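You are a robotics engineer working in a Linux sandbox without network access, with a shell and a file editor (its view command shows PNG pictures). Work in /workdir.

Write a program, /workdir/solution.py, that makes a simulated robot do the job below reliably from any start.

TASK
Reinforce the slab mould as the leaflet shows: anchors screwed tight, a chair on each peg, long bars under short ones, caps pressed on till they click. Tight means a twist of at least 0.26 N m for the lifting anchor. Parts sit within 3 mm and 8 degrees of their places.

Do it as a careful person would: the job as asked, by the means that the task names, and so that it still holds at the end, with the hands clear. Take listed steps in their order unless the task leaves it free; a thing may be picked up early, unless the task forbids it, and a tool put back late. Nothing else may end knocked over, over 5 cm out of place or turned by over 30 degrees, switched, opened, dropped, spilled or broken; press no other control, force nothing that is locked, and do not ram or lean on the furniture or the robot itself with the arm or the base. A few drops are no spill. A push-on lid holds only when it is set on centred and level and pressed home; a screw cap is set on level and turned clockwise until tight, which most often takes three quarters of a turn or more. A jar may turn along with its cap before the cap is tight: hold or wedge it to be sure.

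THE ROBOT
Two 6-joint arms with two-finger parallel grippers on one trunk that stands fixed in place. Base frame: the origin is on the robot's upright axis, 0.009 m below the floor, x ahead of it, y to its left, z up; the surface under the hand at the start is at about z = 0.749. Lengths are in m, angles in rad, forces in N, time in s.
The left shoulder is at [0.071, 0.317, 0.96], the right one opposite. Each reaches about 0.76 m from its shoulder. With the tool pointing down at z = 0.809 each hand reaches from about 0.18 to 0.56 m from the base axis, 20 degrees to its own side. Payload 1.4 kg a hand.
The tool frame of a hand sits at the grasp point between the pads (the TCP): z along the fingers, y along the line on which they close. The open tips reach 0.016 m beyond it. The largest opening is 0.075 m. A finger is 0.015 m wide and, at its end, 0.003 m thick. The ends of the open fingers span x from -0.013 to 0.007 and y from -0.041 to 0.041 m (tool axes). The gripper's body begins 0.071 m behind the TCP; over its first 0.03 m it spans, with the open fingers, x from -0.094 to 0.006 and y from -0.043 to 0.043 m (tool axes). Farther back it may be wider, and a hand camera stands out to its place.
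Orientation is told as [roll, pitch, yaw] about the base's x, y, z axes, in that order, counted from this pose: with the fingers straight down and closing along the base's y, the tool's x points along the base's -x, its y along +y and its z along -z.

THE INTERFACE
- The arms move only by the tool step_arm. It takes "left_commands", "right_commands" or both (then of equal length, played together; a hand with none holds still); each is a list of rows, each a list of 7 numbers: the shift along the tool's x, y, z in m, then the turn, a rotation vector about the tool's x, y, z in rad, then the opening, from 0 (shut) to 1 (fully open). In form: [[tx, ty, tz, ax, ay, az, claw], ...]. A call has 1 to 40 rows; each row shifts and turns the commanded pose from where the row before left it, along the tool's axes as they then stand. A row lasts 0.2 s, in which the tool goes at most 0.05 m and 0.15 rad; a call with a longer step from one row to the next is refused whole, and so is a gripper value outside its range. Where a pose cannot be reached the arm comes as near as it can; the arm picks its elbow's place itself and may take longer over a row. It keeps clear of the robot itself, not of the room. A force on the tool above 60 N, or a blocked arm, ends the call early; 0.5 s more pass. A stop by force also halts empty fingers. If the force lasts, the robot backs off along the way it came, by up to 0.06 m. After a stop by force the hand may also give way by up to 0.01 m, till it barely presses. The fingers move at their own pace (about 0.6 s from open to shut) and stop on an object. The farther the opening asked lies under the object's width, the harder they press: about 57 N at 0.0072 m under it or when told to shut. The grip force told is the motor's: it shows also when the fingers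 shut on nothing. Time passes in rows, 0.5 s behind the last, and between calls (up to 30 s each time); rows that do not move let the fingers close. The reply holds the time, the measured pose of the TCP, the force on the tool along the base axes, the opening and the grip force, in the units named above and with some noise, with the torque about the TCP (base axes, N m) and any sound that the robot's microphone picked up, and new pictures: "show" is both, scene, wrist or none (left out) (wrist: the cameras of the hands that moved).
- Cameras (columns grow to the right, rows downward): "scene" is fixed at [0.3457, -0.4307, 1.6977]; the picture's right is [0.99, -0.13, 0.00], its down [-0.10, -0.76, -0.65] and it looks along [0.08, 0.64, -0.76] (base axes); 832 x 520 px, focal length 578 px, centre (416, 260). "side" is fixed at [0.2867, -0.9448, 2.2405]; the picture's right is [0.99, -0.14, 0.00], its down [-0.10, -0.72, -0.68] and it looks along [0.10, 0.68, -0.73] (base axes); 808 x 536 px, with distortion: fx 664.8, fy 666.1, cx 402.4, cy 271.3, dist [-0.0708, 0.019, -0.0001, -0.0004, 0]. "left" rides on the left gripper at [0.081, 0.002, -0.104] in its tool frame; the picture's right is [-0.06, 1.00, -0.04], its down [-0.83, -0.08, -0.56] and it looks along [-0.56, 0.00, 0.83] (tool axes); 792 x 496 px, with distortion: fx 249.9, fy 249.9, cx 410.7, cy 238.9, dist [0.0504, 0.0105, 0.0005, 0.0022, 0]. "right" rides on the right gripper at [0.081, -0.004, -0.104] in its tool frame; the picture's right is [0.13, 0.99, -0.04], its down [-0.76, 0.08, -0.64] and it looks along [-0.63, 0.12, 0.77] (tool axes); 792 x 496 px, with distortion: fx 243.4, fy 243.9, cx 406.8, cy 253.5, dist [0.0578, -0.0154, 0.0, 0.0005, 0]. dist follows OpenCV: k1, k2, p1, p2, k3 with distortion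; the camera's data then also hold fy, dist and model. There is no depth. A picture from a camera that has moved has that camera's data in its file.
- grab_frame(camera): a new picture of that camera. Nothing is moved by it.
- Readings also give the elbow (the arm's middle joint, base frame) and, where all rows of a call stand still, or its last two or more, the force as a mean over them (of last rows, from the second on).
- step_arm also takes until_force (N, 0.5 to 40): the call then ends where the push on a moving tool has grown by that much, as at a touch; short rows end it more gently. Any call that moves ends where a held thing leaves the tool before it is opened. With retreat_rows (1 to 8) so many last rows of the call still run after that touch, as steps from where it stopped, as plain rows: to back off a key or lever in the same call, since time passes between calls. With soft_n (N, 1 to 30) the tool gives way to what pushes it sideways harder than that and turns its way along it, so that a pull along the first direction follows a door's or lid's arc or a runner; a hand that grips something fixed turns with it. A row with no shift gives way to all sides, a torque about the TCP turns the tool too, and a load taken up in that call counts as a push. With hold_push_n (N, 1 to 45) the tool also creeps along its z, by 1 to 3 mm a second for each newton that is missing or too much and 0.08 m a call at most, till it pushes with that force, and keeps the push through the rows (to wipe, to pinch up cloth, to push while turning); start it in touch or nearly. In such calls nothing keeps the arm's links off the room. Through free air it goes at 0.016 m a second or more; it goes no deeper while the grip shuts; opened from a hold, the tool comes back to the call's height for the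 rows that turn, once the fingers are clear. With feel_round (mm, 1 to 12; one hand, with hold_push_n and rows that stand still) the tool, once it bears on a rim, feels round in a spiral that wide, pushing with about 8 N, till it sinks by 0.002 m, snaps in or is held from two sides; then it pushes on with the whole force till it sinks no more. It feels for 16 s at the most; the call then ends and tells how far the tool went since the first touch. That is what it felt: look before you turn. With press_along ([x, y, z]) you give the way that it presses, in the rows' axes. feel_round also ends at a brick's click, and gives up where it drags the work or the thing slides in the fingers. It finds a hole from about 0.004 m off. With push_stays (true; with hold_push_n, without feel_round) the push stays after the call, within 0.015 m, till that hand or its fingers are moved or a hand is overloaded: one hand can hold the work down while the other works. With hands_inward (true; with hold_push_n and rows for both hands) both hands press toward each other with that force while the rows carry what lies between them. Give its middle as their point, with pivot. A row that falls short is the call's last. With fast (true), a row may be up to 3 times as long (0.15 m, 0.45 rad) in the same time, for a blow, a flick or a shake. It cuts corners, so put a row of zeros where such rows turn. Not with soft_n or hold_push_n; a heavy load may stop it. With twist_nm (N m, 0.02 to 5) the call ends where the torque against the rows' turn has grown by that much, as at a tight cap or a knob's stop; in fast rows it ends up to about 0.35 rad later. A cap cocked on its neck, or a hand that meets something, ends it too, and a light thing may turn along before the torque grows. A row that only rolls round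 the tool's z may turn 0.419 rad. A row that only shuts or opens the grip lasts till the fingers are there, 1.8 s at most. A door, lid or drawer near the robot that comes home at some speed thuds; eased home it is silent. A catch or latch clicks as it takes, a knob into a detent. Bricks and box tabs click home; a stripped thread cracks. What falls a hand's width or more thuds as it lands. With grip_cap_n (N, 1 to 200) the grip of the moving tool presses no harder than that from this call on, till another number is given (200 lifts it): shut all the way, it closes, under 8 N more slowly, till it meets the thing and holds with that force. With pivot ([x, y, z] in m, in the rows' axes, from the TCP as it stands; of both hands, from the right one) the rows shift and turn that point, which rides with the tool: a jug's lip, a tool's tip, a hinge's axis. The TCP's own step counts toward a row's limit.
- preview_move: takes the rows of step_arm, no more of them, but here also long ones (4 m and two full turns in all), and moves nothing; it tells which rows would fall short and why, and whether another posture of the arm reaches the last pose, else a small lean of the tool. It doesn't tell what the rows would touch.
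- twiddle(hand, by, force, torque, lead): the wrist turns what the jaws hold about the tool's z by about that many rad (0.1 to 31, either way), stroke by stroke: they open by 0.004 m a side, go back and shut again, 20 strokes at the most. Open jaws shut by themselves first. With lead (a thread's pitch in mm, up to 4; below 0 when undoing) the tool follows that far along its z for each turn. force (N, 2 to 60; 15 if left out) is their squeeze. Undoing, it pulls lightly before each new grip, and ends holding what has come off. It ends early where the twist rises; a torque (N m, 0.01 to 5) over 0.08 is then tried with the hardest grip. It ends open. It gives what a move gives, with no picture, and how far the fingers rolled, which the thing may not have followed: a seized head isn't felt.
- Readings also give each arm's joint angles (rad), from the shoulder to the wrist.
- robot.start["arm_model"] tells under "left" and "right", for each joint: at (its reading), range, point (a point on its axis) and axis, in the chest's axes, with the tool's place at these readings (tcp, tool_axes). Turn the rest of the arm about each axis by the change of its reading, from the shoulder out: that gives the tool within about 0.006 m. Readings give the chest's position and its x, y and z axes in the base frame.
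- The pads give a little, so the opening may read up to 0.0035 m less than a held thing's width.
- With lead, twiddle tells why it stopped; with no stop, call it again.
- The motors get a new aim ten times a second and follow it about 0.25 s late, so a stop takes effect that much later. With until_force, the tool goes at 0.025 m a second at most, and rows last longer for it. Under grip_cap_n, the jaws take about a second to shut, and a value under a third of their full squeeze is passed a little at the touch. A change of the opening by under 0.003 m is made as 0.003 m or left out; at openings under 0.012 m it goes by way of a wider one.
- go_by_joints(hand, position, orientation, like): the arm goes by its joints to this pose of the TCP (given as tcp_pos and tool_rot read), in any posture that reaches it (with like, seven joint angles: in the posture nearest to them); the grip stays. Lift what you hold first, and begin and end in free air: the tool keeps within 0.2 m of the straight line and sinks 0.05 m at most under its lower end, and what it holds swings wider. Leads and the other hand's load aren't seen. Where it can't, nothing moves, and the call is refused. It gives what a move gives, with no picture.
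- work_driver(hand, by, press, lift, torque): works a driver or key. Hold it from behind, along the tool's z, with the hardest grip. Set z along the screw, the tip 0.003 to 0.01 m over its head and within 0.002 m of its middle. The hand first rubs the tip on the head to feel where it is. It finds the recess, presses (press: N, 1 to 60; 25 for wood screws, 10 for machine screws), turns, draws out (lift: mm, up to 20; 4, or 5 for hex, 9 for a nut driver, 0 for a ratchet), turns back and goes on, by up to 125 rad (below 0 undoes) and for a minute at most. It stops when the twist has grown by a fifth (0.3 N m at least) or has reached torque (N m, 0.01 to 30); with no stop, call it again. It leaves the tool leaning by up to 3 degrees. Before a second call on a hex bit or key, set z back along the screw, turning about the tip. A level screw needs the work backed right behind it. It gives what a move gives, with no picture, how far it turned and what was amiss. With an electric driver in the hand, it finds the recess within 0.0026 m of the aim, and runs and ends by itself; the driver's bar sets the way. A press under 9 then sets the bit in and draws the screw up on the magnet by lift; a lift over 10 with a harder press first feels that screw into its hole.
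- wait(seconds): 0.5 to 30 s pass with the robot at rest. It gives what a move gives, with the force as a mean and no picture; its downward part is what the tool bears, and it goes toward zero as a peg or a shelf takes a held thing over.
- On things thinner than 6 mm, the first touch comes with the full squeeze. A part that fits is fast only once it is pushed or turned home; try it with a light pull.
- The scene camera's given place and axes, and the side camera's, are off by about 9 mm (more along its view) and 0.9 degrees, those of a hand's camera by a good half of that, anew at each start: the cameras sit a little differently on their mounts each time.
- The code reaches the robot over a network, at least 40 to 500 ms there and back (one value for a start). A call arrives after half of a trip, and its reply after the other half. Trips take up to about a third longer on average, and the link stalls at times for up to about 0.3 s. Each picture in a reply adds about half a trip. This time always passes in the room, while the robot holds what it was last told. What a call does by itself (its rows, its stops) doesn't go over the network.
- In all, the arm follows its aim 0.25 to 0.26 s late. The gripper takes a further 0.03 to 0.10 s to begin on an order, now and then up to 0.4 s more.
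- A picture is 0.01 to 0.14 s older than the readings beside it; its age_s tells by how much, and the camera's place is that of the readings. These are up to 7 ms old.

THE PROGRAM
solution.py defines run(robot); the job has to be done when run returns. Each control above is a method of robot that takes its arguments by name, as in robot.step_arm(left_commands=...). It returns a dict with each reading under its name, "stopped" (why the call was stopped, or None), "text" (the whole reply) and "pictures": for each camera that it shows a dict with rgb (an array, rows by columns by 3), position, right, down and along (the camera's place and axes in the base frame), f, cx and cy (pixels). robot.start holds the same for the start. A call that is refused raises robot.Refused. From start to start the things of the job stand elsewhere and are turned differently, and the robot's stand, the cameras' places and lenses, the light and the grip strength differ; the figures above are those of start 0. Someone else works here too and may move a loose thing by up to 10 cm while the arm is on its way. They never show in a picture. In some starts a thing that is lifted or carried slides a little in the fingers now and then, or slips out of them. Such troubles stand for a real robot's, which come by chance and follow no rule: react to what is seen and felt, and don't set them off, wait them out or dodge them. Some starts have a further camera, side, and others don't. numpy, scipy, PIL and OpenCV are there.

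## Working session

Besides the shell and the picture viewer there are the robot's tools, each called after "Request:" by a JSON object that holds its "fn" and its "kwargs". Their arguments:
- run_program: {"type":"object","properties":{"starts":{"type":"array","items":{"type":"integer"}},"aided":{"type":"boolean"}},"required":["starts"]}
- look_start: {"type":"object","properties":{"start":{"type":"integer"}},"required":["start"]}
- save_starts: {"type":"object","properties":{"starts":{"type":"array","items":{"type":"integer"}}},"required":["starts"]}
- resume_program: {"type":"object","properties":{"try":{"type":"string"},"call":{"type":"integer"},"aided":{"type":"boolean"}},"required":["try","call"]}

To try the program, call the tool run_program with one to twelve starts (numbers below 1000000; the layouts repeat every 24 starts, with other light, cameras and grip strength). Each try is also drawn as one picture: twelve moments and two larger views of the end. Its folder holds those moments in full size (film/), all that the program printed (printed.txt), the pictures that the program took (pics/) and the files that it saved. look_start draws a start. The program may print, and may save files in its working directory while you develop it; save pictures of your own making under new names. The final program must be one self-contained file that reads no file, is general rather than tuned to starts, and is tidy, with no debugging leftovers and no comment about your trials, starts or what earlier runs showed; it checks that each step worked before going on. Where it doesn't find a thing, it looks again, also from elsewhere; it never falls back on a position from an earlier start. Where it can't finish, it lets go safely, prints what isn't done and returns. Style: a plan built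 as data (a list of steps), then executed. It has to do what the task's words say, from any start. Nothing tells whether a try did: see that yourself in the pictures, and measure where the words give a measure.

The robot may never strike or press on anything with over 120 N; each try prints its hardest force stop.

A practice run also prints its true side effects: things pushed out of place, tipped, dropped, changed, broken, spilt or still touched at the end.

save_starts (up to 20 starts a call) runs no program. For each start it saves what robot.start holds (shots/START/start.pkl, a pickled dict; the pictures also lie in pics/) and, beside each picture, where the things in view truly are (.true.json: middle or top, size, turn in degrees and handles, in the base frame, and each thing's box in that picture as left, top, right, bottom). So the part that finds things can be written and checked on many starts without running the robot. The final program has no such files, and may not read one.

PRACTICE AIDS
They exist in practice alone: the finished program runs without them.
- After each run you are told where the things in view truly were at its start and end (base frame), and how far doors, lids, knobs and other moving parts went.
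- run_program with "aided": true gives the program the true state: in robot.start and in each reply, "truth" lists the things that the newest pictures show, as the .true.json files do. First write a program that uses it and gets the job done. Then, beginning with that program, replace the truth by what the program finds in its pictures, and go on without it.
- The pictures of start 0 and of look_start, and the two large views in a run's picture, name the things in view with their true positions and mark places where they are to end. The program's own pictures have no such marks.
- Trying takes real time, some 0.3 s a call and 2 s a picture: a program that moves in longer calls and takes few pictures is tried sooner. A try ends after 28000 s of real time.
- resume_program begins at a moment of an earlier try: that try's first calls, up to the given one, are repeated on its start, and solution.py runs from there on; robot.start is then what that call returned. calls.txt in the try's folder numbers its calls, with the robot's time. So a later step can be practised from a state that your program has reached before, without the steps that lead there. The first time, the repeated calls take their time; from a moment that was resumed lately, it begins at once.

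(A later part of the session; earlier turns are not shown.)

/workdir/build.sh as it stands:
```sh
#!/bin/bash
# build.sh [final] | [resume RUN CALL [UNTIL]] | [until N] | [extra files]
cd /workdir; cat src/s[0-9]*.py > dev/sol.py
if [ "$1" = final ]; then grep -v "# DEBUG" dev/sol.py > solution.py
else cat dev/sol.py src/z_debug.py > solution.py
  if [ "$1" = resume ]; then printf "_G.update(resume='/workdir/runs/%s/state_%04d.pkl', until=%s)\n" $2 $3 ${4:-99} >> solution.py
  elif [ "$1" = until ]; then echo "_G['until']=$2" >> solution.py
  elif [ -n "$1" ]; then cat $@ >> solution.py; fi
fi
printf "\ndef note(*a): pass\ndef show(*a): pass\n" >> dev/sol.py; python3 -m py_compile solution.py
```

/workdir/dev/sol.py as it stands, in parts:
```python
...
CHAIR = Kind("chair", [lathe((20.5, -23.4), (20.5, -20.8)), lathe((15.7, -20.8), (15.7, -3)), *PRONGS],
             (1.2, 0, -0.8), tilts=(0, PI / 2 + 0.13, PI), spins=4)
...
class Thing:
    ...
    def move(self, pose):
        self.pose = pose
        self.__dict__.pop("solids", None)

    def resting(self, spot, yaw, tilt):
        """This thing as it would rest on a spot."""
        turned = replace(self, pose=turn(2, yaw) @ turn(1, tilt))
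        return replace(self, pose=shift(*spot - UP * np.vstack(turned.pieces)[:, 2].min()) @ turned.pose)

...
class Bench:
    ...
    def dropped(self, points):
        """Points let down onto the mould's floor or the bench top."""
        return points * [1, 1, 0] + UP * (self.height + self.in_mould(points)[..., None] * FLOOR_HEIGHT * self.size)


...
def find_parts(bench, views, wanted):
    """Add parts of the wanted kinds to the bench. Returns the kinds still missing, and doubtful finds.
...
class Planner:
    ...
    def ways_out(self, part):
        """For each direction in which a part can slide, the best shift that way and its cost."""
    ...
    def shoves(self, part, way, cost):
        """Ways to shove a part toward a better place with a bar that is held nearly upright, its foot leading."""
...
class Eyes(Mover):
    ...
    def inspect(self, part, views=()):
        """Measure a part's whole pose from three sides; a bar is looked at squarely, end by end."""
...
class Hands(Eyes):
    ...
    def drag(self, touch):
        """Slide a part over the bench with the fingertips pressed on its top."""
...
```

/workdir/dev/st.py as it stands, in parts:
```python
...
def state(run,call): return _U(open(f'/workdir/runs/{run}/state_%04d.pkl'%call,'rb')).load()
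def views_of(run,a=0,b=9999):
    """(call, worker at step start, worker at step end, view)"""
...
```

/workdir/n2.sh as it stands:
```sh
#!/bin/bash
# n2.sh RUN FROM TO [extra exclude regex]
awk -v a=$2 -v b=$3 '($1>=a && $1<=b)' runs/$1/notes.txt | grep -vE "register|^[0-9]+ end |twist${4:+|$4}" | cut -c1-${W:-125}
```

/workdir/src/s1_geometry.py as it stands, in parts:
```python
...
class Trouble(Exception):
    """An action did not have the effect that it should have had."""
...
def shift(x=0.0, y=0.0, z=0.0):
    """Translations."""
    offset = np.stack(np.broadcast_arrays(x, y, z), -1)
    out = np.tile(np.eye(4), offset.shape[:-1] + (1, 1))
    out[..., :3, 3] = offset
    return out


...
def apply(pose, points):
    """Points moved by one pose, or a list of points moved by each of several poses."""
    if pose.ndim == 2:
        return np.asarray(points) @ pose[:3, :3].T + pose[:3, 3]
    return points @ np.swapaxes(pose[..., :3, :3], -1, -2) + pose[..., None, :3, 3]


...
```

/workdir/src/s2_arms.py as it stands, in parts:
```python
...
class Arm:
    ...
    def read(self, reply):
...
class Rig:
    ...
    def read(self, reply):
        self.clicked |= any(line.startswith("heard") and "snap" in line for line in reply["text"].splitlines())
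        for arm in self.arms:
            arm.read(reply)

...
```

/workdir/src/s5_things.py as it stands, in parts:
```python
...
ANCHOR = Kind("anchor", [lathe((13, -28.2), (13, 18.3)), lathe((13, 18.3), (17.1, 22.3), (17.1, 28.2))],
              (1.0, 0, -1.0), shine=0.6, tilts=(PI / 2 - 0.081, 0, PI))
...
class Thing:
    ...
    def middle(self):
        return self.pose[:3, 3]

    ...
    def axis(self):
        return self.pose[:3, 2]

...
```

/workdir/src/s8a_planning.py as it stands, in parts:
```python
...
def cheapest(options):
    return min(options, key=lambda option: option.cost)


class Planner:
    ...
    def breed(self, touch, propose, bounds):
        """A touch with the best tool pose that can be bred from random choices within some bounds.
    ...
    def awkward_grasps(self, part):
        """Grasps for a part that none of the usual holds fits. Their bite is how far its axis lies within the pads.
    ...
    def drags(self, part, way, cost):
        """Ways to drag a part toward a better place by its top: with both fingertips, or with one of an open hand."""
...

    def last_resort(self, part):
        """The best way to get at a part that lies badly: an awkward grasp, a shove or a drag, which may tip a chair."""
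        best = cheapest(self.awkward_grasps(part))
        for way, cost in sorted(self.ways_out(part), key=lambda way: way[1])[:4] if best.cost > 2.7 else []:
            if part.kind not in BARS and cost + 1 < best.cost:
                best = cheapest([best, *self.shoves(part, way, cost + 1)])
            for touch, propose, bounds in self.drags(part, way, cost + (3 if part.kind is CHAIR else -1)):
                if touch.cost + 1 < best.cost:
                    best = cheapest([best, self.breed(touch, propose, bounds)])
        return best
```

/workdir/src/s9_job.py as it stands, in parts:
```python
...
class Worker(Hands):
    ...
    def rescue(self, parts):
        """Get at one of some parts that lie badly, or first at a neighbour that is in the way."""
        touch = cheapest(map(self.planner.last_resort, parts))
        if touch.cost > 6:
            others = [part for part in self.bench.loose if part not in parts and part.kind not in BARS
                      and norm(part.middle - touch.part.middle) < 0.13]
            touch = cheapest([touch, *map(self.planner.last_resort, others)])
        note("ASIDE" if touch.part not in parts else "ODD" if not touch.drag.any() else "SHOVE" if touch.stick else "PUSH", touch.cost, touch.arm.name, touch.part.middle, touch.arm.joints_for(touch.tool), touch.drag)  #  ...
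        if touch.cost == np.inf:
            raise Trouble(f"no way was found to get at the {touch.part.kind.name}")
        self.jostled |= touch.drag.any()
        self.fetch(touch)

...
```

View /workdir/v/a.png

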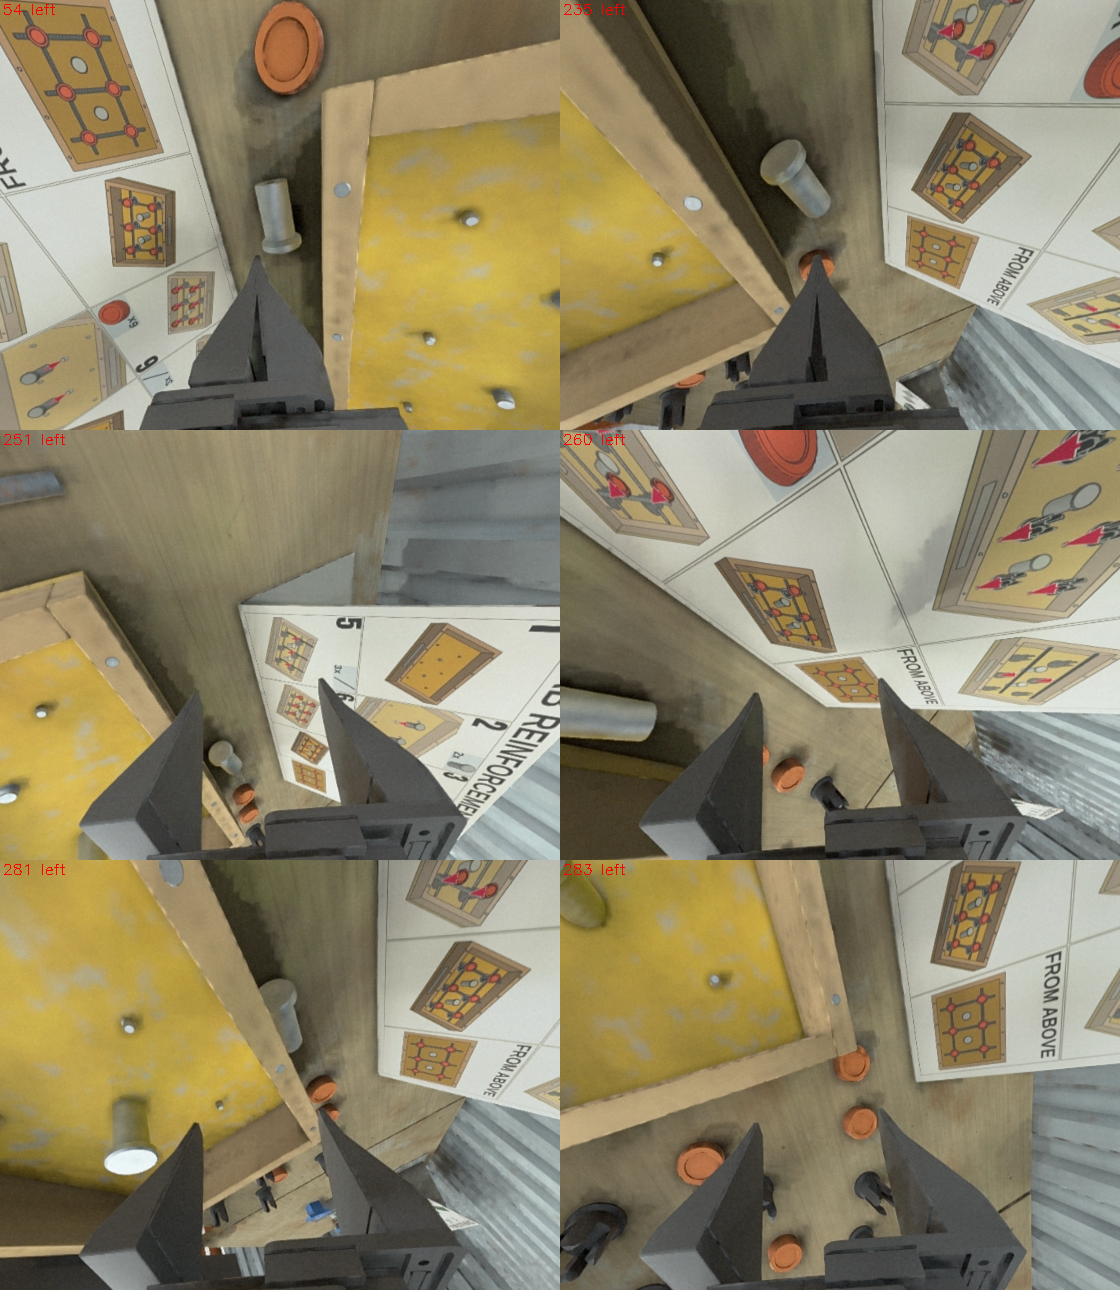

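```bash
cd /workdir; for r in runs/0[234]*; do [ -f $r/notes.txt ] && awk -v r=$(basename $r) '/ STEP /{k=$4} / (PUSH|SHOVE|ASIDE) /{p=$2" "$3" "$5" "$6} / (drag|shove) /{print r, k, p, $0}' $r/notes.txt; done | cut -c1-150 | grep anchor | tail -40; echo; for r in runs/*start253 runs/*start325; do echo $r; grep -E "STEP [012] |TROUBLE|drag|ODD|PUSH|ASIDE|CRASH|SHOVE|AWAY" $r/notes.txt | head -12 | cut -c1-140; done; cat dev/st.py; cat dev/t74.py
```

```text
036_start314 anchor PUSH 3.84 [0.637 -0.042 177 drag [8.5 -89.6 0.0] [-0.2 -103.7 -25.8]
036_start314 anchor PUSH 6.75 [0.635 -0.056 220 drag [8.5 -89.6 0.0] [-0.5 -96.4 -25.5]
036_start314 anchor PUSH 5.56 [0.634 -0.071 251 drag [2.4 -24.9 0.0] [1.6 -33.0 -25.7]
036_start314 anchor PUSH 4.10 [0.634 -0.083 275 drag [5.7 -59.7 0.0] [-5.9 -62.6 -24.3]
037_start335 anchor PUSH 0.26 [0.219 -0.179 160 drag [37.0 -47.2 0.0] [38.2 -56.0 -6.1]
039_start338 anchor SHOVE 3.61 [0.637 -0.041 198 shove [12.6 -134.4 0.0] [14.4 -132.6 6.7] 105 105
039_start357 anchor PUSH 2.42 [0.652 -0.084 232 drag [-16.6 -88.4 0.0] [-15.8 -99.4 -15.6]
039_start357 anchor PUSH 1.73 [0.65 -0.098 251 drag [-16.6 -88.4 0.0] [-31.3 -88.6 -25.6]
042_start397 anchor PUSH 2.35 [0.628 0.14 62 drag [42.8 42.1 -0.0] [26.2 52.6 -28.3]
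042_start397 anchor PUSH 3.10 [0.619 0.148 243 drag [35.1 82.9 -0.0] [17.9 97.6 -28.8]
042_start397 anchor PUSH 4.63 [0.606 0.166 275 drag [17.8 17.5 -0.0] [5.4 26.8 -23.2]

runs/025_start253
runs/037_start325
55 STEP 0 anchor at 0, -55 mm cpu 79.49
146 STEP 1 anchor at 0, 55 mm cpu 84.16
257 STEP 2 chair at 60, 0 mm cpu 95.51
372 ODD 2.66 right [0.65 -0.322 0.763] [-0.048 1.1 0.807 0.667 0.032 -0.01] [0 0 0]
398 TROUBLE the chair has slid in the fingers 
403 TROUBLE the chair has slid in the fingers 
428 TROUBLE the long bar has slid in the fingers 
from rp import *
class _U(pickle.Unpickler):
    def persistent_load(s,i): return None if i=='_spy' else getattr(sol,i)
def states(run): return sorted(int(f[-8:-4]) for f in glob.glob(f'/workdir/runs/{run}/state_*.pkl'))
def state(run,call): return _U(open(f'/workdir/runs/{run}/state_%04d.pkl'%call,'rb')).load()
def views_of(run,a=0,b=9999):
    """(call, worker at step start, worker at step end, view)"""
    S=states(run); w=nx=None
    for i,(n,k,r) in enumerate(log(run)):
        if i>b: return
        if w and isinstance(r,dict):
            w.rig.read(r)
            for arm in w.rig.arms:
                if i>=a and arm.name in r['pictures']: arm.drift=np.eye(4); yield i,w,nx,View(arm,dec(r)['pictures'][arm.name])
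        if i in S and (S[-1]==i or S[S.index(i)+1]>=a): w=state(run,i); nx=state(run,S[S.index(i)+1]) if i!=S[-1] else None
from st import *
w=state('040_start378',553); b=w.bench; P=w.planner; P.origins=[]
c=[p for p in b.loose if p.kind is CHAIR][0]; goal=w.goal_of(PLAN[7])
for xy,yaw,tilt in [((.47,-.276),-1.57,1.7),((.542,-.111),-.1,1.7),((.357,-.13),.65,1.7),((.644,-.117),0,PI),((.4,-.2),3,1.7)]:
    c.move(c.resting(b.dropped(np.r_[xy,0]),yaw,tilt).pose); t=time.time(); print(xy,yaw,tilt,end=': ')
    for k in range(6):
        T=P.last_resort(c); a=T.arm; a.held=c; a.hold=inv(T.tool)@c.pose; leg=P.put_away(a); a.held=None
        c.move(leg.target); z=c.axis[2]; c.move(c.settled()); print('%s %.1f p%.2f %.1f z%.2f>%.2f fall %.1f|'%('drag' if T.drag.any() else '',T.cost,np.arccos(-a.hold[2,2]),leg.cost,z,c.axis[2],1e3*(np.vstack(c.pieces)[:,2].min()-b.dropped(c.middle)[2])),end='')
        if c.axis[2]>.9: break
    print('%.0fs'%(time.time()-t))grep: runs/025_start253/notes.txt: No such file or directory
```

```bash
cd /workdir; cat src/s5_things.py | sed -n 1,110p; cat src/s7_moving.py
```

```text
# ---------------------------------------------------------------------------- things

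def ring(radius, height, angles=np.arange(24) * PI / 12):
    return np.c_[radius * np.cos(angles), radius * np.sin(angles), np.full(len(angles), height)]


def lathe(*profile):
    """A convex round piece from pairs of radius and height."""
    return np.vstack([ring(*pair) for pair in profile])


def prong(*profile):
    """A quarter of a round piece, cut back by half a slot's width on both sides."""
    return np.vstack([np.vstack([ring(r, z, np.linspace(np.arcsin(slot / r), np.arccos(slot / r), 5)),
                                 [slot, slot, z]]) for r, slot, z in profile])


@dataclass(eq=False)
class Solid:
    """A box, or a cylinder about its z, that the hands have to keep clear of."""
    pose: np.ndarray
    half: np.ndarray
    round: bool = False

    def distance(self, points):
        x, y, z = np.moveaxis(np.abs(apply(inv(self.pose), points)), -1, 0)
        spans = (np.hypot(x, y), z) if self.round else (x, y, z)
        over = np.array([span - half for span, half in zip(spans, self.half[-len(spans):])])
        return np.sqrt((np.maximum(over, 0) ** 2).sum(0)) + np.minimum(over.max(0), 0)

    def hides(self, points, eye):
        """Whether the box round this solid lies between an eye and each point."""
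        start, end = apply(inv(self.pose), eye), apply(inv(self.pose), points)
        shares = np.array([(side * self.half - start) / (end - start + 1e-12) for side in (-1, 1)])
        return np.maximum(shares.min(0).max(-1), 0) < np.minimum(shares.max(0).min(-1), 1)

    @cached_property
    def corners(self):
        return apply(self.pose, (lathe((1, -1), (1, 1)) if self.round else grid(*[[-1, 1]] * 3)) * self.half)


def box(corners, pose=np.eye(4)):
    return Solid(pose @ shift(*corners.mean(0)), np.ptp(corners, axis=0) / 2)


def room_among(solids, points, radii, most):
    """For each set of balls about some points, how far it stays from all the solids."""
    room = np.full(len(points), most)
    low, high = (points - radii[:, None]).min(1) - most, (points + radii[:, None]).max(1) + most
    for solid in solids:
        near = ((solid.corners.max(0) > low) & (solid.corners.min(0) < high)).all(1)
        if near.any():
            room[near] = np.minimum(room[near], (solid.distance(points[near]) - radii).min(1))
    return room


@dataclass(eq=False)
class Kind:
    """A sort of thing: convex pieces in nominal millimetres about its middle and its z axis, the change of
    colour at its outline, and the tilts at which it can rest."""
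    name: str
    pieces: list
    edge: tuple
    shine: float = 0.0
    tilts: tuple = (0,)
    spins: int = 32

    @cached_property
    def half(self):
        return np.vstack(self.pieces).max(0)

    @cached_property
    def drums(self):
        """Radius, bottom and top of the cylinders round its pieces."""
        return np.unique(np.round([(norm(piece[:, :2], axis=1).max(), piece[:, 2].min(), piece[:, 2].max())
                                   for piece in self.pieces], 1), axis=0)

    @cached_property
    def twins(self):
        """The turns that leave it alike."""
        spun = turn(2, np.arange(self.spins) * 2 * PI / self.spins)
        return np.vstack([spun, spun @ turn(0, PI)]) if self in BARS else spun

    def contrast(self, rise):
        """How much a change of colour looks like the step from such a thing to its background."""
        return rise @ np.float32(self.edge) + self.shine * np.abs(rise @ np.float32([0.2, 0.4, 0.4]))


PEGS = grid([60, -60], [0, -110, 110], [0])
STUDS = grid([0], [-55, 55], [0])
PEG_HEIGHT, STUD_HEIGHT, FLOOR_HEIGHT, WALL_HEIGHT = 8.2, 9.2, 21, 62.4
INNER, OUTER = np.array([120, 170]), np.array([138, 188])
WALLS = [grid(*span, [0, WALL_HEIGHT]) * [side, side, 1] for side in (-1, 1)
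         for span in (([INNER[0], OUTER[0]], [-OUTER[1], OUTER[1]]), ([-OUTER[0], OUTER[0]], [INNER[1], OUTER[1]]))]
MOULD = Kind("mould", WALLS + [lathe((3.6, 0), (3.6, 5), (2.75, PEG_HEIGHT)) + peg for peg in PEGS]
             + [lathe((6, 0), (6, STUD_HEIGHT)) + stud for stud in STUDS], (0.3, 0.5, -1.2))
ANCHOR = Kind("anchor", [lathe((13, -28.2), (13, 18.3)), lathe((13, 18.3), (17.1, 22.3), (17.1, 28.2))],
              (1.0, 0, -1.0), shine=0.6, tilts=(PI / 2 - 0.081, 0, PI))
PRONGS = apply(turn(2, np.arange(4) * PI / 2), prong((15.7, 5.9, -3), (15.7, 5.9, 18.8), (15, 7.9, 23.4)))
CHAIR = Kind("chair", [lathe((20.5, -23.4), (20.5, -20.8)), lathe((15.7, -20.8), (15.7, -3)), *PRONGS],
             (1.2, 0, -0.8), tilts=(0, PI / 2 + 0.13, PI), spins=4)
CAP = Kind("cap", [lathe((19.6, -8), (19.6, 6), (18.4, 7.8))], (-1.0, 1.25, 0), tilts=(0, PI / 2))
LONG_BAR, SHORT_BAR = BARS = [
    Kind(name, [lathe((3.6, -half), (4.8, 1.2 - half), (4.8, half - 1.2), (3.6, half))], (1.2, 0, -1.1),
         shine=0.2, tilts=(PI / 2,) * 3)
    for name, half in (("long bar", 155), ("short bar", 105))]
EDGE_BIAS = 0.25


@dataclass(eq=False)
# ---------------------------------------------------------------------------- moving about

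PARKED = {"left": np.array([0.9, 0.0, 1.6, 1.4, 0.0, 0.0]), "right": np.array([-0.9, 0.0, 1.6, 1.4, 0.0, 0.0])}
FREE_AIR = 0.025
ROBOT = [box(np.vstack([TRUNK, TRUNK - 0.01 * UP])),
         *(Solid(pose, np.array([0.05, 0.05, 0.12]), True) for pose in SHOULDERS.values())]
WRIST_MOTOR = np.array([[-0.075, 0, 0, 0.041]])


def loop(corners, spacing):
    """Points along a closed polygon."""
    return np.vstack([np.linspace(a, b, int(norm(b - a) / spacing) + 1, endpoint=False)
                      for a, b in zip(corners, np.roll(corners, -1, 0))])


def hand_balls(arm, shut, wide):
    """Balls that stand for a hand whose fingers move between two openings."""
    order, points = [0, 1, 3, 2], []
    tip, root = (FINGER[rows][order] + np.outer([0, 1, 1, 0], [0, (wide - shut) / 2, 0])
                 for rows in (slice(0, 4), slice(4, 12, 2)))
    for share in np.linspace(0, 1, 9) ** 1.5:
        points += both_fingers(loop(tip + (root - tip) * share, 0.009 + 0.02 * share), shut)
    points = np.vstack(points + [loop(HAND_BODY[k::2][order], 0.025) for k in (0, 1)])
    stalk = np.linspace([*arm.mount[:3, 3], 0.022], [0, 0, -0.125, 0.012], 5)
    wrist = np.linspace([-0.044, 0, -0.125, 0.04], [-0.044, 0, -0.24, 0.045], 5)
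    return np.vstack([np.c_[points, 0.03 * (FINGER[0, 2] - points[:, 2])], stalk, wrist])


def part_balls(part, pose):
    """Balls that stand for a part at some pose."""
    radius, _, half = part.solid.half
    if part.kind in BARS:
        return np.c_[apply(pose, grid([0], [0], np.linspace(radius - half, half - radius, 40))), np.full(40, radius)]
    points = np.vstack(part.kind.pieces)[::2] * part.size
    return np.c_[apply(pose, points), np.zeros(len(points))]


def arm_room(bench, arm, joints, tools, hand):
    """How far the motor that stands out from the wrist stays from everything, in each of some postures, and
    the hand from where the robot, which goes by its readings, would stop it short of itself."""
    wrists = tools @ shift(*-WRIST_TO_TCP) @ turn(2, -joints[:, 5])
    points = apply(SHOULDERS[arm.name] @ forward(joints), hand[:, :3])
    return np.minimum(bench.clearance(wrists, WRIST_MOTOR), 2 * (room_among(ROBOT, points, hand[:, 3], 0.03) - 0.009))


class Mover:
    """Takes the hands through free air and points their cameras."""

    def __init__(self, rig, bench):
        self.rig, self.bench = rig, bench
        self.random = np.random.default_rng(0)

    def balls(self, arm):
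        hand = hand_balls(arm, arm.gap, max(arm.gap, arm.opening))
        return hand if arm.held is None else np.vstack([hand, part_balls(arm.held, arm.hold)])

    def room(self, arm, joints):
        """How far hand and load stay from everything in each of some postures."""
        tools, hand = arm.pose_at(joints), hand_balls(arm, arm.gap, max(arm.gap, arm.opening))
        return np.minimum(self.bench.clearance(tools, self.balls(arm), arm.held),
                          arm_room(self.bench, arm, joints, tools, hand))

    def shortfall(self, arm, path):
        """By how much a joint path lacks room. It may begin in a tight place, if it leads away from it."""
        joints = np.vstack([np.linspace(a, b, int(np.abs(b - a).max() / 0.08) + 8) for a, b in zip(path, path[1:])])
        room, places = self.room(arm, joints), arm.pose_at(joints)[:, :3, 3]
        return (np.minimum(0.8 * room[0] + 0.12 * norm(places - places[0], axis=1), FREE_AIR) - room).max()

    def roomiest(self, arm, paths):
        """The first of some paths that has room, or else the one that comes nearest to it."""
        tried = []
        for path in paths:
            tried.append((self.shortfall(arm, path), len(tried), path))
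            if tried[-1][0] <= 0:
                break
        if not tried or min(tried)[0] > 0.012:
            raise Trouble("no free way was found for the hand")
        return min(tried)[2]

    def way_up(self, arm, joints):
        """A joint path from a posture to one in which hand and load are above everything."""
        pose, balls = arm.pose_at(joints), self.balls(arm)
        level = self.bench.height + (FLOOR_HEIGHT + WALL_HEIGHT) * self.bench.size + FREE_AIR

        def lowest(poses):
            return (apply(poses, balls[:, :3])[..., 2] - balls[:, 3]).min(-1)

        if lowest(pose) > level and self.room(arm, joints[None])[0] > FREE_AIR:
            return [joints]
        outward = turn(2, joints[0])[:3, :3]
        boldness = np.linspace(0, 1.5, 300)[:, None]
        steps = self.random.normal([-0.05, 0, 0.03, 0, -0.15, 0], [0.07, 0.05, 0.03, 0.1, 0.25, 0.1], (300, 6))
        steps = (steps * boldness) @ block_diag(outward, outward).T + np.eye(6)[2] * (level + 0.01 - lowest(pose))
        poses = np.array([nudged(pose, step) for step in steps])
        ends = arm.joints_for(poses)
        ends = ends[(joint_room(ends) > 0.02) & (lowest(poses) > level)]
        return self.roomiest(arm, [[joints, end] for end in ends[self.room(arm, ends) > FREE_AIR][:80]])

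    def route(self, arm, goal):
        rise, fall = self.way_up(arm, arm.links), self.way_up(arm, goal)
        a, b = rise[-1], fall[-1]
        high = np.r_[(a + b)[0] / 2, 0.3, 1.2, 1.4, 0, (a + b)[5] / 2]
        vias = (a + b) / 2 + np.linspace(0.2, 1.2, 40)[:, None] * (self.random.normal(high, 0.2, (40, 6)) - (a + b) / 2)
        over = self.roomiest(arm, [[a, b]] + [[a, via, b] for via in vias[joint_room(vias) > 0.02]])
        return rise[1:] + over[1:] + fall[-2::-1]

    def park(self, arms):
        for arm in arms:
            if np.abs(arm.links - PARKED[arm.name]).max() > 0.1:
                self.follow(arm, self.route(arm, PARKED[arm.name]))

    def go(self, arm, goal, look=False):
        """Take an arm to some joint angles, with the other arm parked."""
        self.park([other for other in self.rig.arms if other is not arm])
        self.rig.command(arm, arm.command)
        arm.drift, arm.bias = np.eye(4), np.zeros(6)
        return self.follow(arm, self.route(arm, goal), look=look)

    def follow(self, arm, path, pace=0.7, **options):
        stop, views = self.rig.play({arm: path}, pace, **options)
        if arm.held and arm.gap < 0.003:
            raise Lost(arm.held)
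        if stop:
            raise Trouble(f"the {arm.name} hand was stopped: {stop}")
        return views

    def look_at(self, points, need=1.0, arms=None, unlike=(), square_to=np.zeros(3)):
        """Take a picture from where some points show best: unlike some earlier views, and square to a line."""
        options = []
        for arm in arms or self.rig.arms:
            joints = self.random.uniform([-0.6, -0.3, 0.5, 0.6, -0.5, -1.9], [0.6, 1.3, 2.4, 1.5, 0.5, 1.9], (4000, 6))
            aims = self.random.choice(points, len(joints), p=None if np.isscalar(need) else need / need.sum())
            joints[:, 0] = np.clip(joints[:, 0] + heading(aims - arm.base[:3, 3]), -1.3, 1.3)
            poses = arm.pose_at(joints)
            fair = (np.abs(poses[:, 2, 3] - self.bench.height - 0.2) < 0.1) & (poses[:, 2, 2] < -0.55)
            joints, cameras = joints[fair][:700], poses[fair][:700] @ arm.mount
            merit = (self.bench.worth(arm.lens, cameras, points) * need).sum(1)
            sides = unit(cameras[:, :3, 3] - points.mean(0))
            for view in unlike:
                merit *= np.minimum(norm(sides - unit(view.eye - points.mean(0)), axis=1) / 0.7, 1)
            merit *= (1 - 0.04 * np.abs(joints - arm.links).max(1)) / (1 + (4 * sides @ square_to) ** 2)
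            options += [(merit[k], arm, joints[k]) for k in np.argsort(-merit)[:150]]
        for _, arm, joints in sorted(options, key=lambda option: -option[0]):
            tool, hand = arm.pose_at(joints[None]), hand_balls(arm, 0, FULL_GAP)
            height = (apply(tool, hand[:, :3])[..., 2] - hand[:, 3]).min() - self.bench.height
            room = min(self.bench.clearance(tool, hand), arm_room(self.bench, arm, joints[None], tool, hand))
            if min(room, height - 0.05) > FREE_AIR:
                arm.opening = FULL_GAP
                return self.go(arm, joints, look=True)[0]
        raise Trouble("no place to look from was found")
```

```bash
cd /workdir/dev && sed -n 110,205p ../src/s5_things.py | grep -n "def " ; cat > t75.py <<'E'
from st import *
def report(w,a):
    P=w.planner; b=w.bench; t=time.time()
    print('anchor',apply(inv(b.mould.pose),a.middle)/b.size,a.axis@b.mould.pose[:3,:3])
    for way,cost in sorted(P.ways_out(a),key=lambda x:x[1])[:4]:
        S=list(P.shoves(a,way,cost+1))
        print('  way',way*1e3,'%.2f'%cost,'shoves',len(S),sorted([(round(float(s.cost),1),round(float(norm(s.drag)),3)) for s in S])[:3])
    print('  %.0fs'%(time.time()-t))
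for call in (51,233):
    w=state('042_start397',call); a=max([p for p in w.bench.loose if p.kind is ANCHOR],key=lambda p:p.middle[0]); report(w,a)
b=w.bench; print('leaflet',apply(inv(b.mould.pose),b.leaflet.corners)/b.size)
V=[v for i,_,_,v in views_of('042_start397',276,283)]
b.parts.remove(a); print(find_parts(b,V,[ANCHOR])[0]); a=b.parts[-1]; report(w,a); pickle.dump(a.pose,open('h4.pkl','wb'))
E
OMP_NUM_THREADS=1 python3 t75.py; cd ..; grep -A12 " SHOVE " runs/039_start338/notes.txt | head -3;  grep -A3 " shove " runs/0[34]*/notes.txt | cut -c1-150 | grep shove;  ./n2.sh 039_start338 198 240 "servo|hold" | cut -c1-170
```

```text
12:    def middle(self):
16:    def axis(self):
20:    def pieces(self):
24:    def solid(self):
28:    def solids(self):
33:    def top(self):
37:    def move(self, pose):
41:    def resting(self, spot, yaw, tilt):
46:    def settled(self):
53:    def edges(self, view, mask, span, pivot):
70:    def fitted(self, sights, spread, axes, spans, company=()):
anchor [ 190.1799 -108.52     -5.7604] [-0.2701  0.9594  0.0809]
  way [42.7816 42.0682 -0.    ] 2.71 shoves 10 [(4.0, 0.06), (4.2, 0.06), (4.3, 0.06)]
  way [27.8119 11.2471  0.    ] 2.88 shoves 10 [(4.1, 0.03), (4.3, 0.03), (4.4, 0.03)]
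  way [ 42.0682 -42.7816   0.    ] 3.05 shoves 10 [(4.3, 0.06), (4.5, 0.06), (4.7, 0.06)]
  way [ 27.6189 -11.7131   0.    ] 3.12 shoves 5 [(4.6, 0.03), (4.6, 0.03), (5.0, 0.03)]
  7s
anchor [ 181.0123 -101.3573   -5.7605] [-0.2899  0.9536  0.0809]
  way [42.7816 42.0682 -0.    ] 3.14 shoves 10 [(4.4, 0.06), (4.6, 0.06), (4.7, 0.06)]
  way [55.6238 22.4942  0.    ] 3.14 shoves 5 [(5.0, 0.06), (5.2, 0.06), (8.1, 0.04)]
  way [ 55.2378 -23.4262   0.    ] 3.25 shoves 0 []
  way [35.1393 82.8567 -0.    ] 3.28 shoves 10 [(4.5, 0.09), (4.7, 0.09), (4.8, 0.09)]
  6s
leaflet [[ 259.5883 -264.0578  -24.8241]
 [ 253.003  -264.145   -21.0001]
 [ 254.1645  145.2416  -24.824 ]
 [ 247.5792  145.1543  -21.    ]
 [ 407.7565 -262.0944  230.377 ]
 [ 401.1712 -262.1817  234.201 ]
 [ 402.3327  147.205   230.3771]
 [ 395.7475  147.1177  234.2011]]
[]
anchor [158.5223 -73.9368  -5.7605] [0.0555 0.9952 0.0809]
  way [64.1724 63.1023 -0.    ] 5.21 shoves 0 []
  way [59.9979 -0.5044  0.    ] 5.27 shoves 0 []
  way [55.6238 22.4942  0.    ] 5.38 shoves 0 []
  way [ 55.2378 -23.4262   0.    ] 5.55 shoves 0 []
  3s
179 SHOVE 3.61 left [0.637 -0.041 0.762] [-0.4 0.8 1.7 -0.8 0.0 -0.2] [0.013 -0.134 0]
182 register 0.78 276 [0.972 -0.126 0.31 0.178 -0.919 0.289]
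182 end 1.00 -0.72 0.10841204 -1.09
runs/038_start332/notes.txt:422 shove [-45.9 -174.0 0.0] [-9.8 -115.0 -9.3] 135 144
runs/038_start332/notes.txt:528 shove [-61.3 -232.1 0.0] [-61.7 -238.0 -1.5] 189 189
runs/039_start338/notes.txt:198 shove [12.6 -134.4 0.0] [14.4 -132.6 6.7] 105 105
runs/039_start339/notes.txt:562 shove [65.8 292.7 -0.0] [66.3 295.5 2.1] 231 231
runs/039_start339/notes.txt:605 shove [6.6 29.3 -0.0] [6.6 30.6 0.0] 27 27
runs/039_start354/notes.txt:1185 shove [-2.1 -60.0 0.0] [-2.1 -56.5 -1.2] 48 48
runs/039_start356/notes.txt:429 shove [-24.5 -93.3 0.0] [-25.5 -94.5 -2.8] 78 78
runs/039_start356/notes.txt:521 shove [-50.7 -193.5 0.0] [-49.3 -190.7 3.2] 153 153
runs/040_start378/notes.txt:473 shove [-37.3 -81.9 -0.0] [0.2 1.2 9.5] 3 72
runs/040_start378/notes.txt:565 shove [-37.3 -81.9 -0.0] [0.2 2.0 9.8] 3 72
runs/040_start378/notes.txt:711 shove [-1.0 -30.0 0.0] [-1.2 -25.7 8.2] 21 27
runs/040_start378/notes.txt:944 shove [-0.5 -15.0 0.0] [15.7 -14.4 6.0] 10 15
runs/040_start378/notes.txt:1007 shove [-6.2 -13.7 -0.0] [2.4 0.0 7.8] 3 15
runs/040_start378/notes.txt:1109 shove [-0.5 -15.0 0.0] [0.1 -8.1 3.9] 9 15
runs/040_start378/notes.txt:1176 shove [-6.2 -13.7 -0.0] [1.6 -2.9 10.4] 3 15
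198 shove [12.6 -134.4 0.0] [14.4 -132.6 6.7] 105 105
217 search [] [('anchor', 0.36), ('anchor', 0.36), ('anchor', 0.35)]
217 LEG left inf True [0.691 -0.082 0.762] [0.454 0.101 0.794]
217 ODD 1.48 right [0.691 -0.082 0.762] [0.214 1.4 0.632 0.444 0.565 -0.851] [0 0 0]
219 sight anchor 0.80 163 [1.1 2.8 -0.1 -0.0 0.0 -2.5]
222 sight anchor 0.82 131 [1.3 0.6 1.8 -0.0 0.0 10.1]
229 take 33.92
230 LEG right 3.17 False None [0.49 0.081 0.794]
239 LEG left 1.19 True [0.49 0.081 0.794] [0.454 0.101 0.794]
```

```bash
cd /workdir/dev && cat ed.py && python3 - <<'E'
import re
p='/workdir/src/s8a_planning.py'; s=open(p).read()
a=s.index('    def last_resort')
s=s[:a]+'''    def last_resort(self, part):
        """The best way to get at a part that lies badly: an awkward grasp, a shove or a drag.

        A drag may tip a chair, and an anchor tends to roll away from under it.
        """
        best = cheapest(self.awkward_grasps(part))
        ways = sorted(self.ways_out(part), key=lambda way: way[1]) if best.cost > 2.7 else []
        for rank, (way, cost) in enumerate(ways):
            if part.kind not in BARS and cost + 1 < best.cost:
                best = cheapest([best, *self.shoves(part, way, cost + 1)])
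            for touch, propose, bounds in self.drags(part, way, cost + (3 if part.kind in (ANCHOR, CHAIR) else -1)):
                if rank < 4 and touch.cost + 1 < best.cost:
                    best = cheapest([best, self.breed(touch, propose, bounds)])
        return best


'''
open(p,'w').write(s)
p='/workdir/src/s9_job.py'; s=open(p).read()
s=s.replace('''        if touch.cost == np.inf:
            raise Trouble(f"no way''','''        if touch.cost == np.inf:
            self.inspect(touch.part)
            raise Trouble(f"no way''')
open(p,'w').write(s)
E
cd .. && ./build.sh && cd dev && cat > t76.py <<'E'
from st import *
from multiprocessing import Pool
def one(job):
    x,y,yaw=job
    w=state('042_start397',233); b=w.bench; P=w.planner; a=max([p for p in b.loose if p.kind is ANCHOR],key=lambda p:p.middle[0]); t=time.time()
    spot=b.dropped(apply(b.mould.pose,np.array([x,y,0])*b.size)); a.move(a.resting(spot,yaw,ANCHOR.tilts[0]).pose); out='%d %d %.1f:'%job
    for k in range(4):
        T=P.last_resort(a); out+=' %s %.1f %s'%('shove' if T.stick else 'drag' if T.drag.any() else 'grasp',T.cost,np.round(T.drag[:2]*1e3) if T.drag.any() else '')
        if not T.drag.any(): break
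        a.move(shift(*T.drag)@a.pose)
    return out+' %.0fs'%(time.time()-t)
for o in Pool(2).imap(one,[(190,-108,1.85),(181,-101,1.85),(168,-84,1.7),(158.5,-74,1.52),(156,0,-1.57),(170,-50,0),(230,-66,1.57),(222,-66,1.85),(205,-90,1.7)]): print(o,flush=True)
E
OMP_NUM_THREADS=1 python3 t76.py
```

```text
def sub(f,a,b,c=1):
    import glob; f=glob.glob('/workdir/src/'+f+'*')[0]
    s=open(f).read(); assert a in s,(f,a); open(f,'w').write(s.replace(a,b,c))
def between(f,a,b,new):
    import glob; f=glob.glob('/workdir/src/'+f+'*')[0]
    s=open(f).read(); i=s.index(a); j=s.index(b,i+1) if b else len(s); open(f,'w').write(s[:i]+new+s[j:])
190 -108 1.9: shove 4.0 [43. 42.] grasp 0.9  10s
181 -101 1.9: shove 4.4 [43. 42.] grasp 0.8  11s
168 -84 1.7: shove 4.7 [35. 83.] grasp 1.2  26s
158 -74 1.5: shove 8.7 [ 1. 60.] shove 8.7 [ -1. -60.] shove 8.7 [ 1. 60.] shove 8.7 [ -1. -60.] 332s
156 0 -1.6: shove 8.8 [ -1. -60.] shove 8.8 [ 1. 60.] shove 8.8 [ -1. -60.] shove 8.8 [ 1. 60.] 235s
170 -50 0.0: grasp 1.2  2s
230 -66 1.6: grasp 0.9  2s
222 -66 1.9: grasp 0.8  2s
205 -90 1.7: grasp 1.1  2s
```

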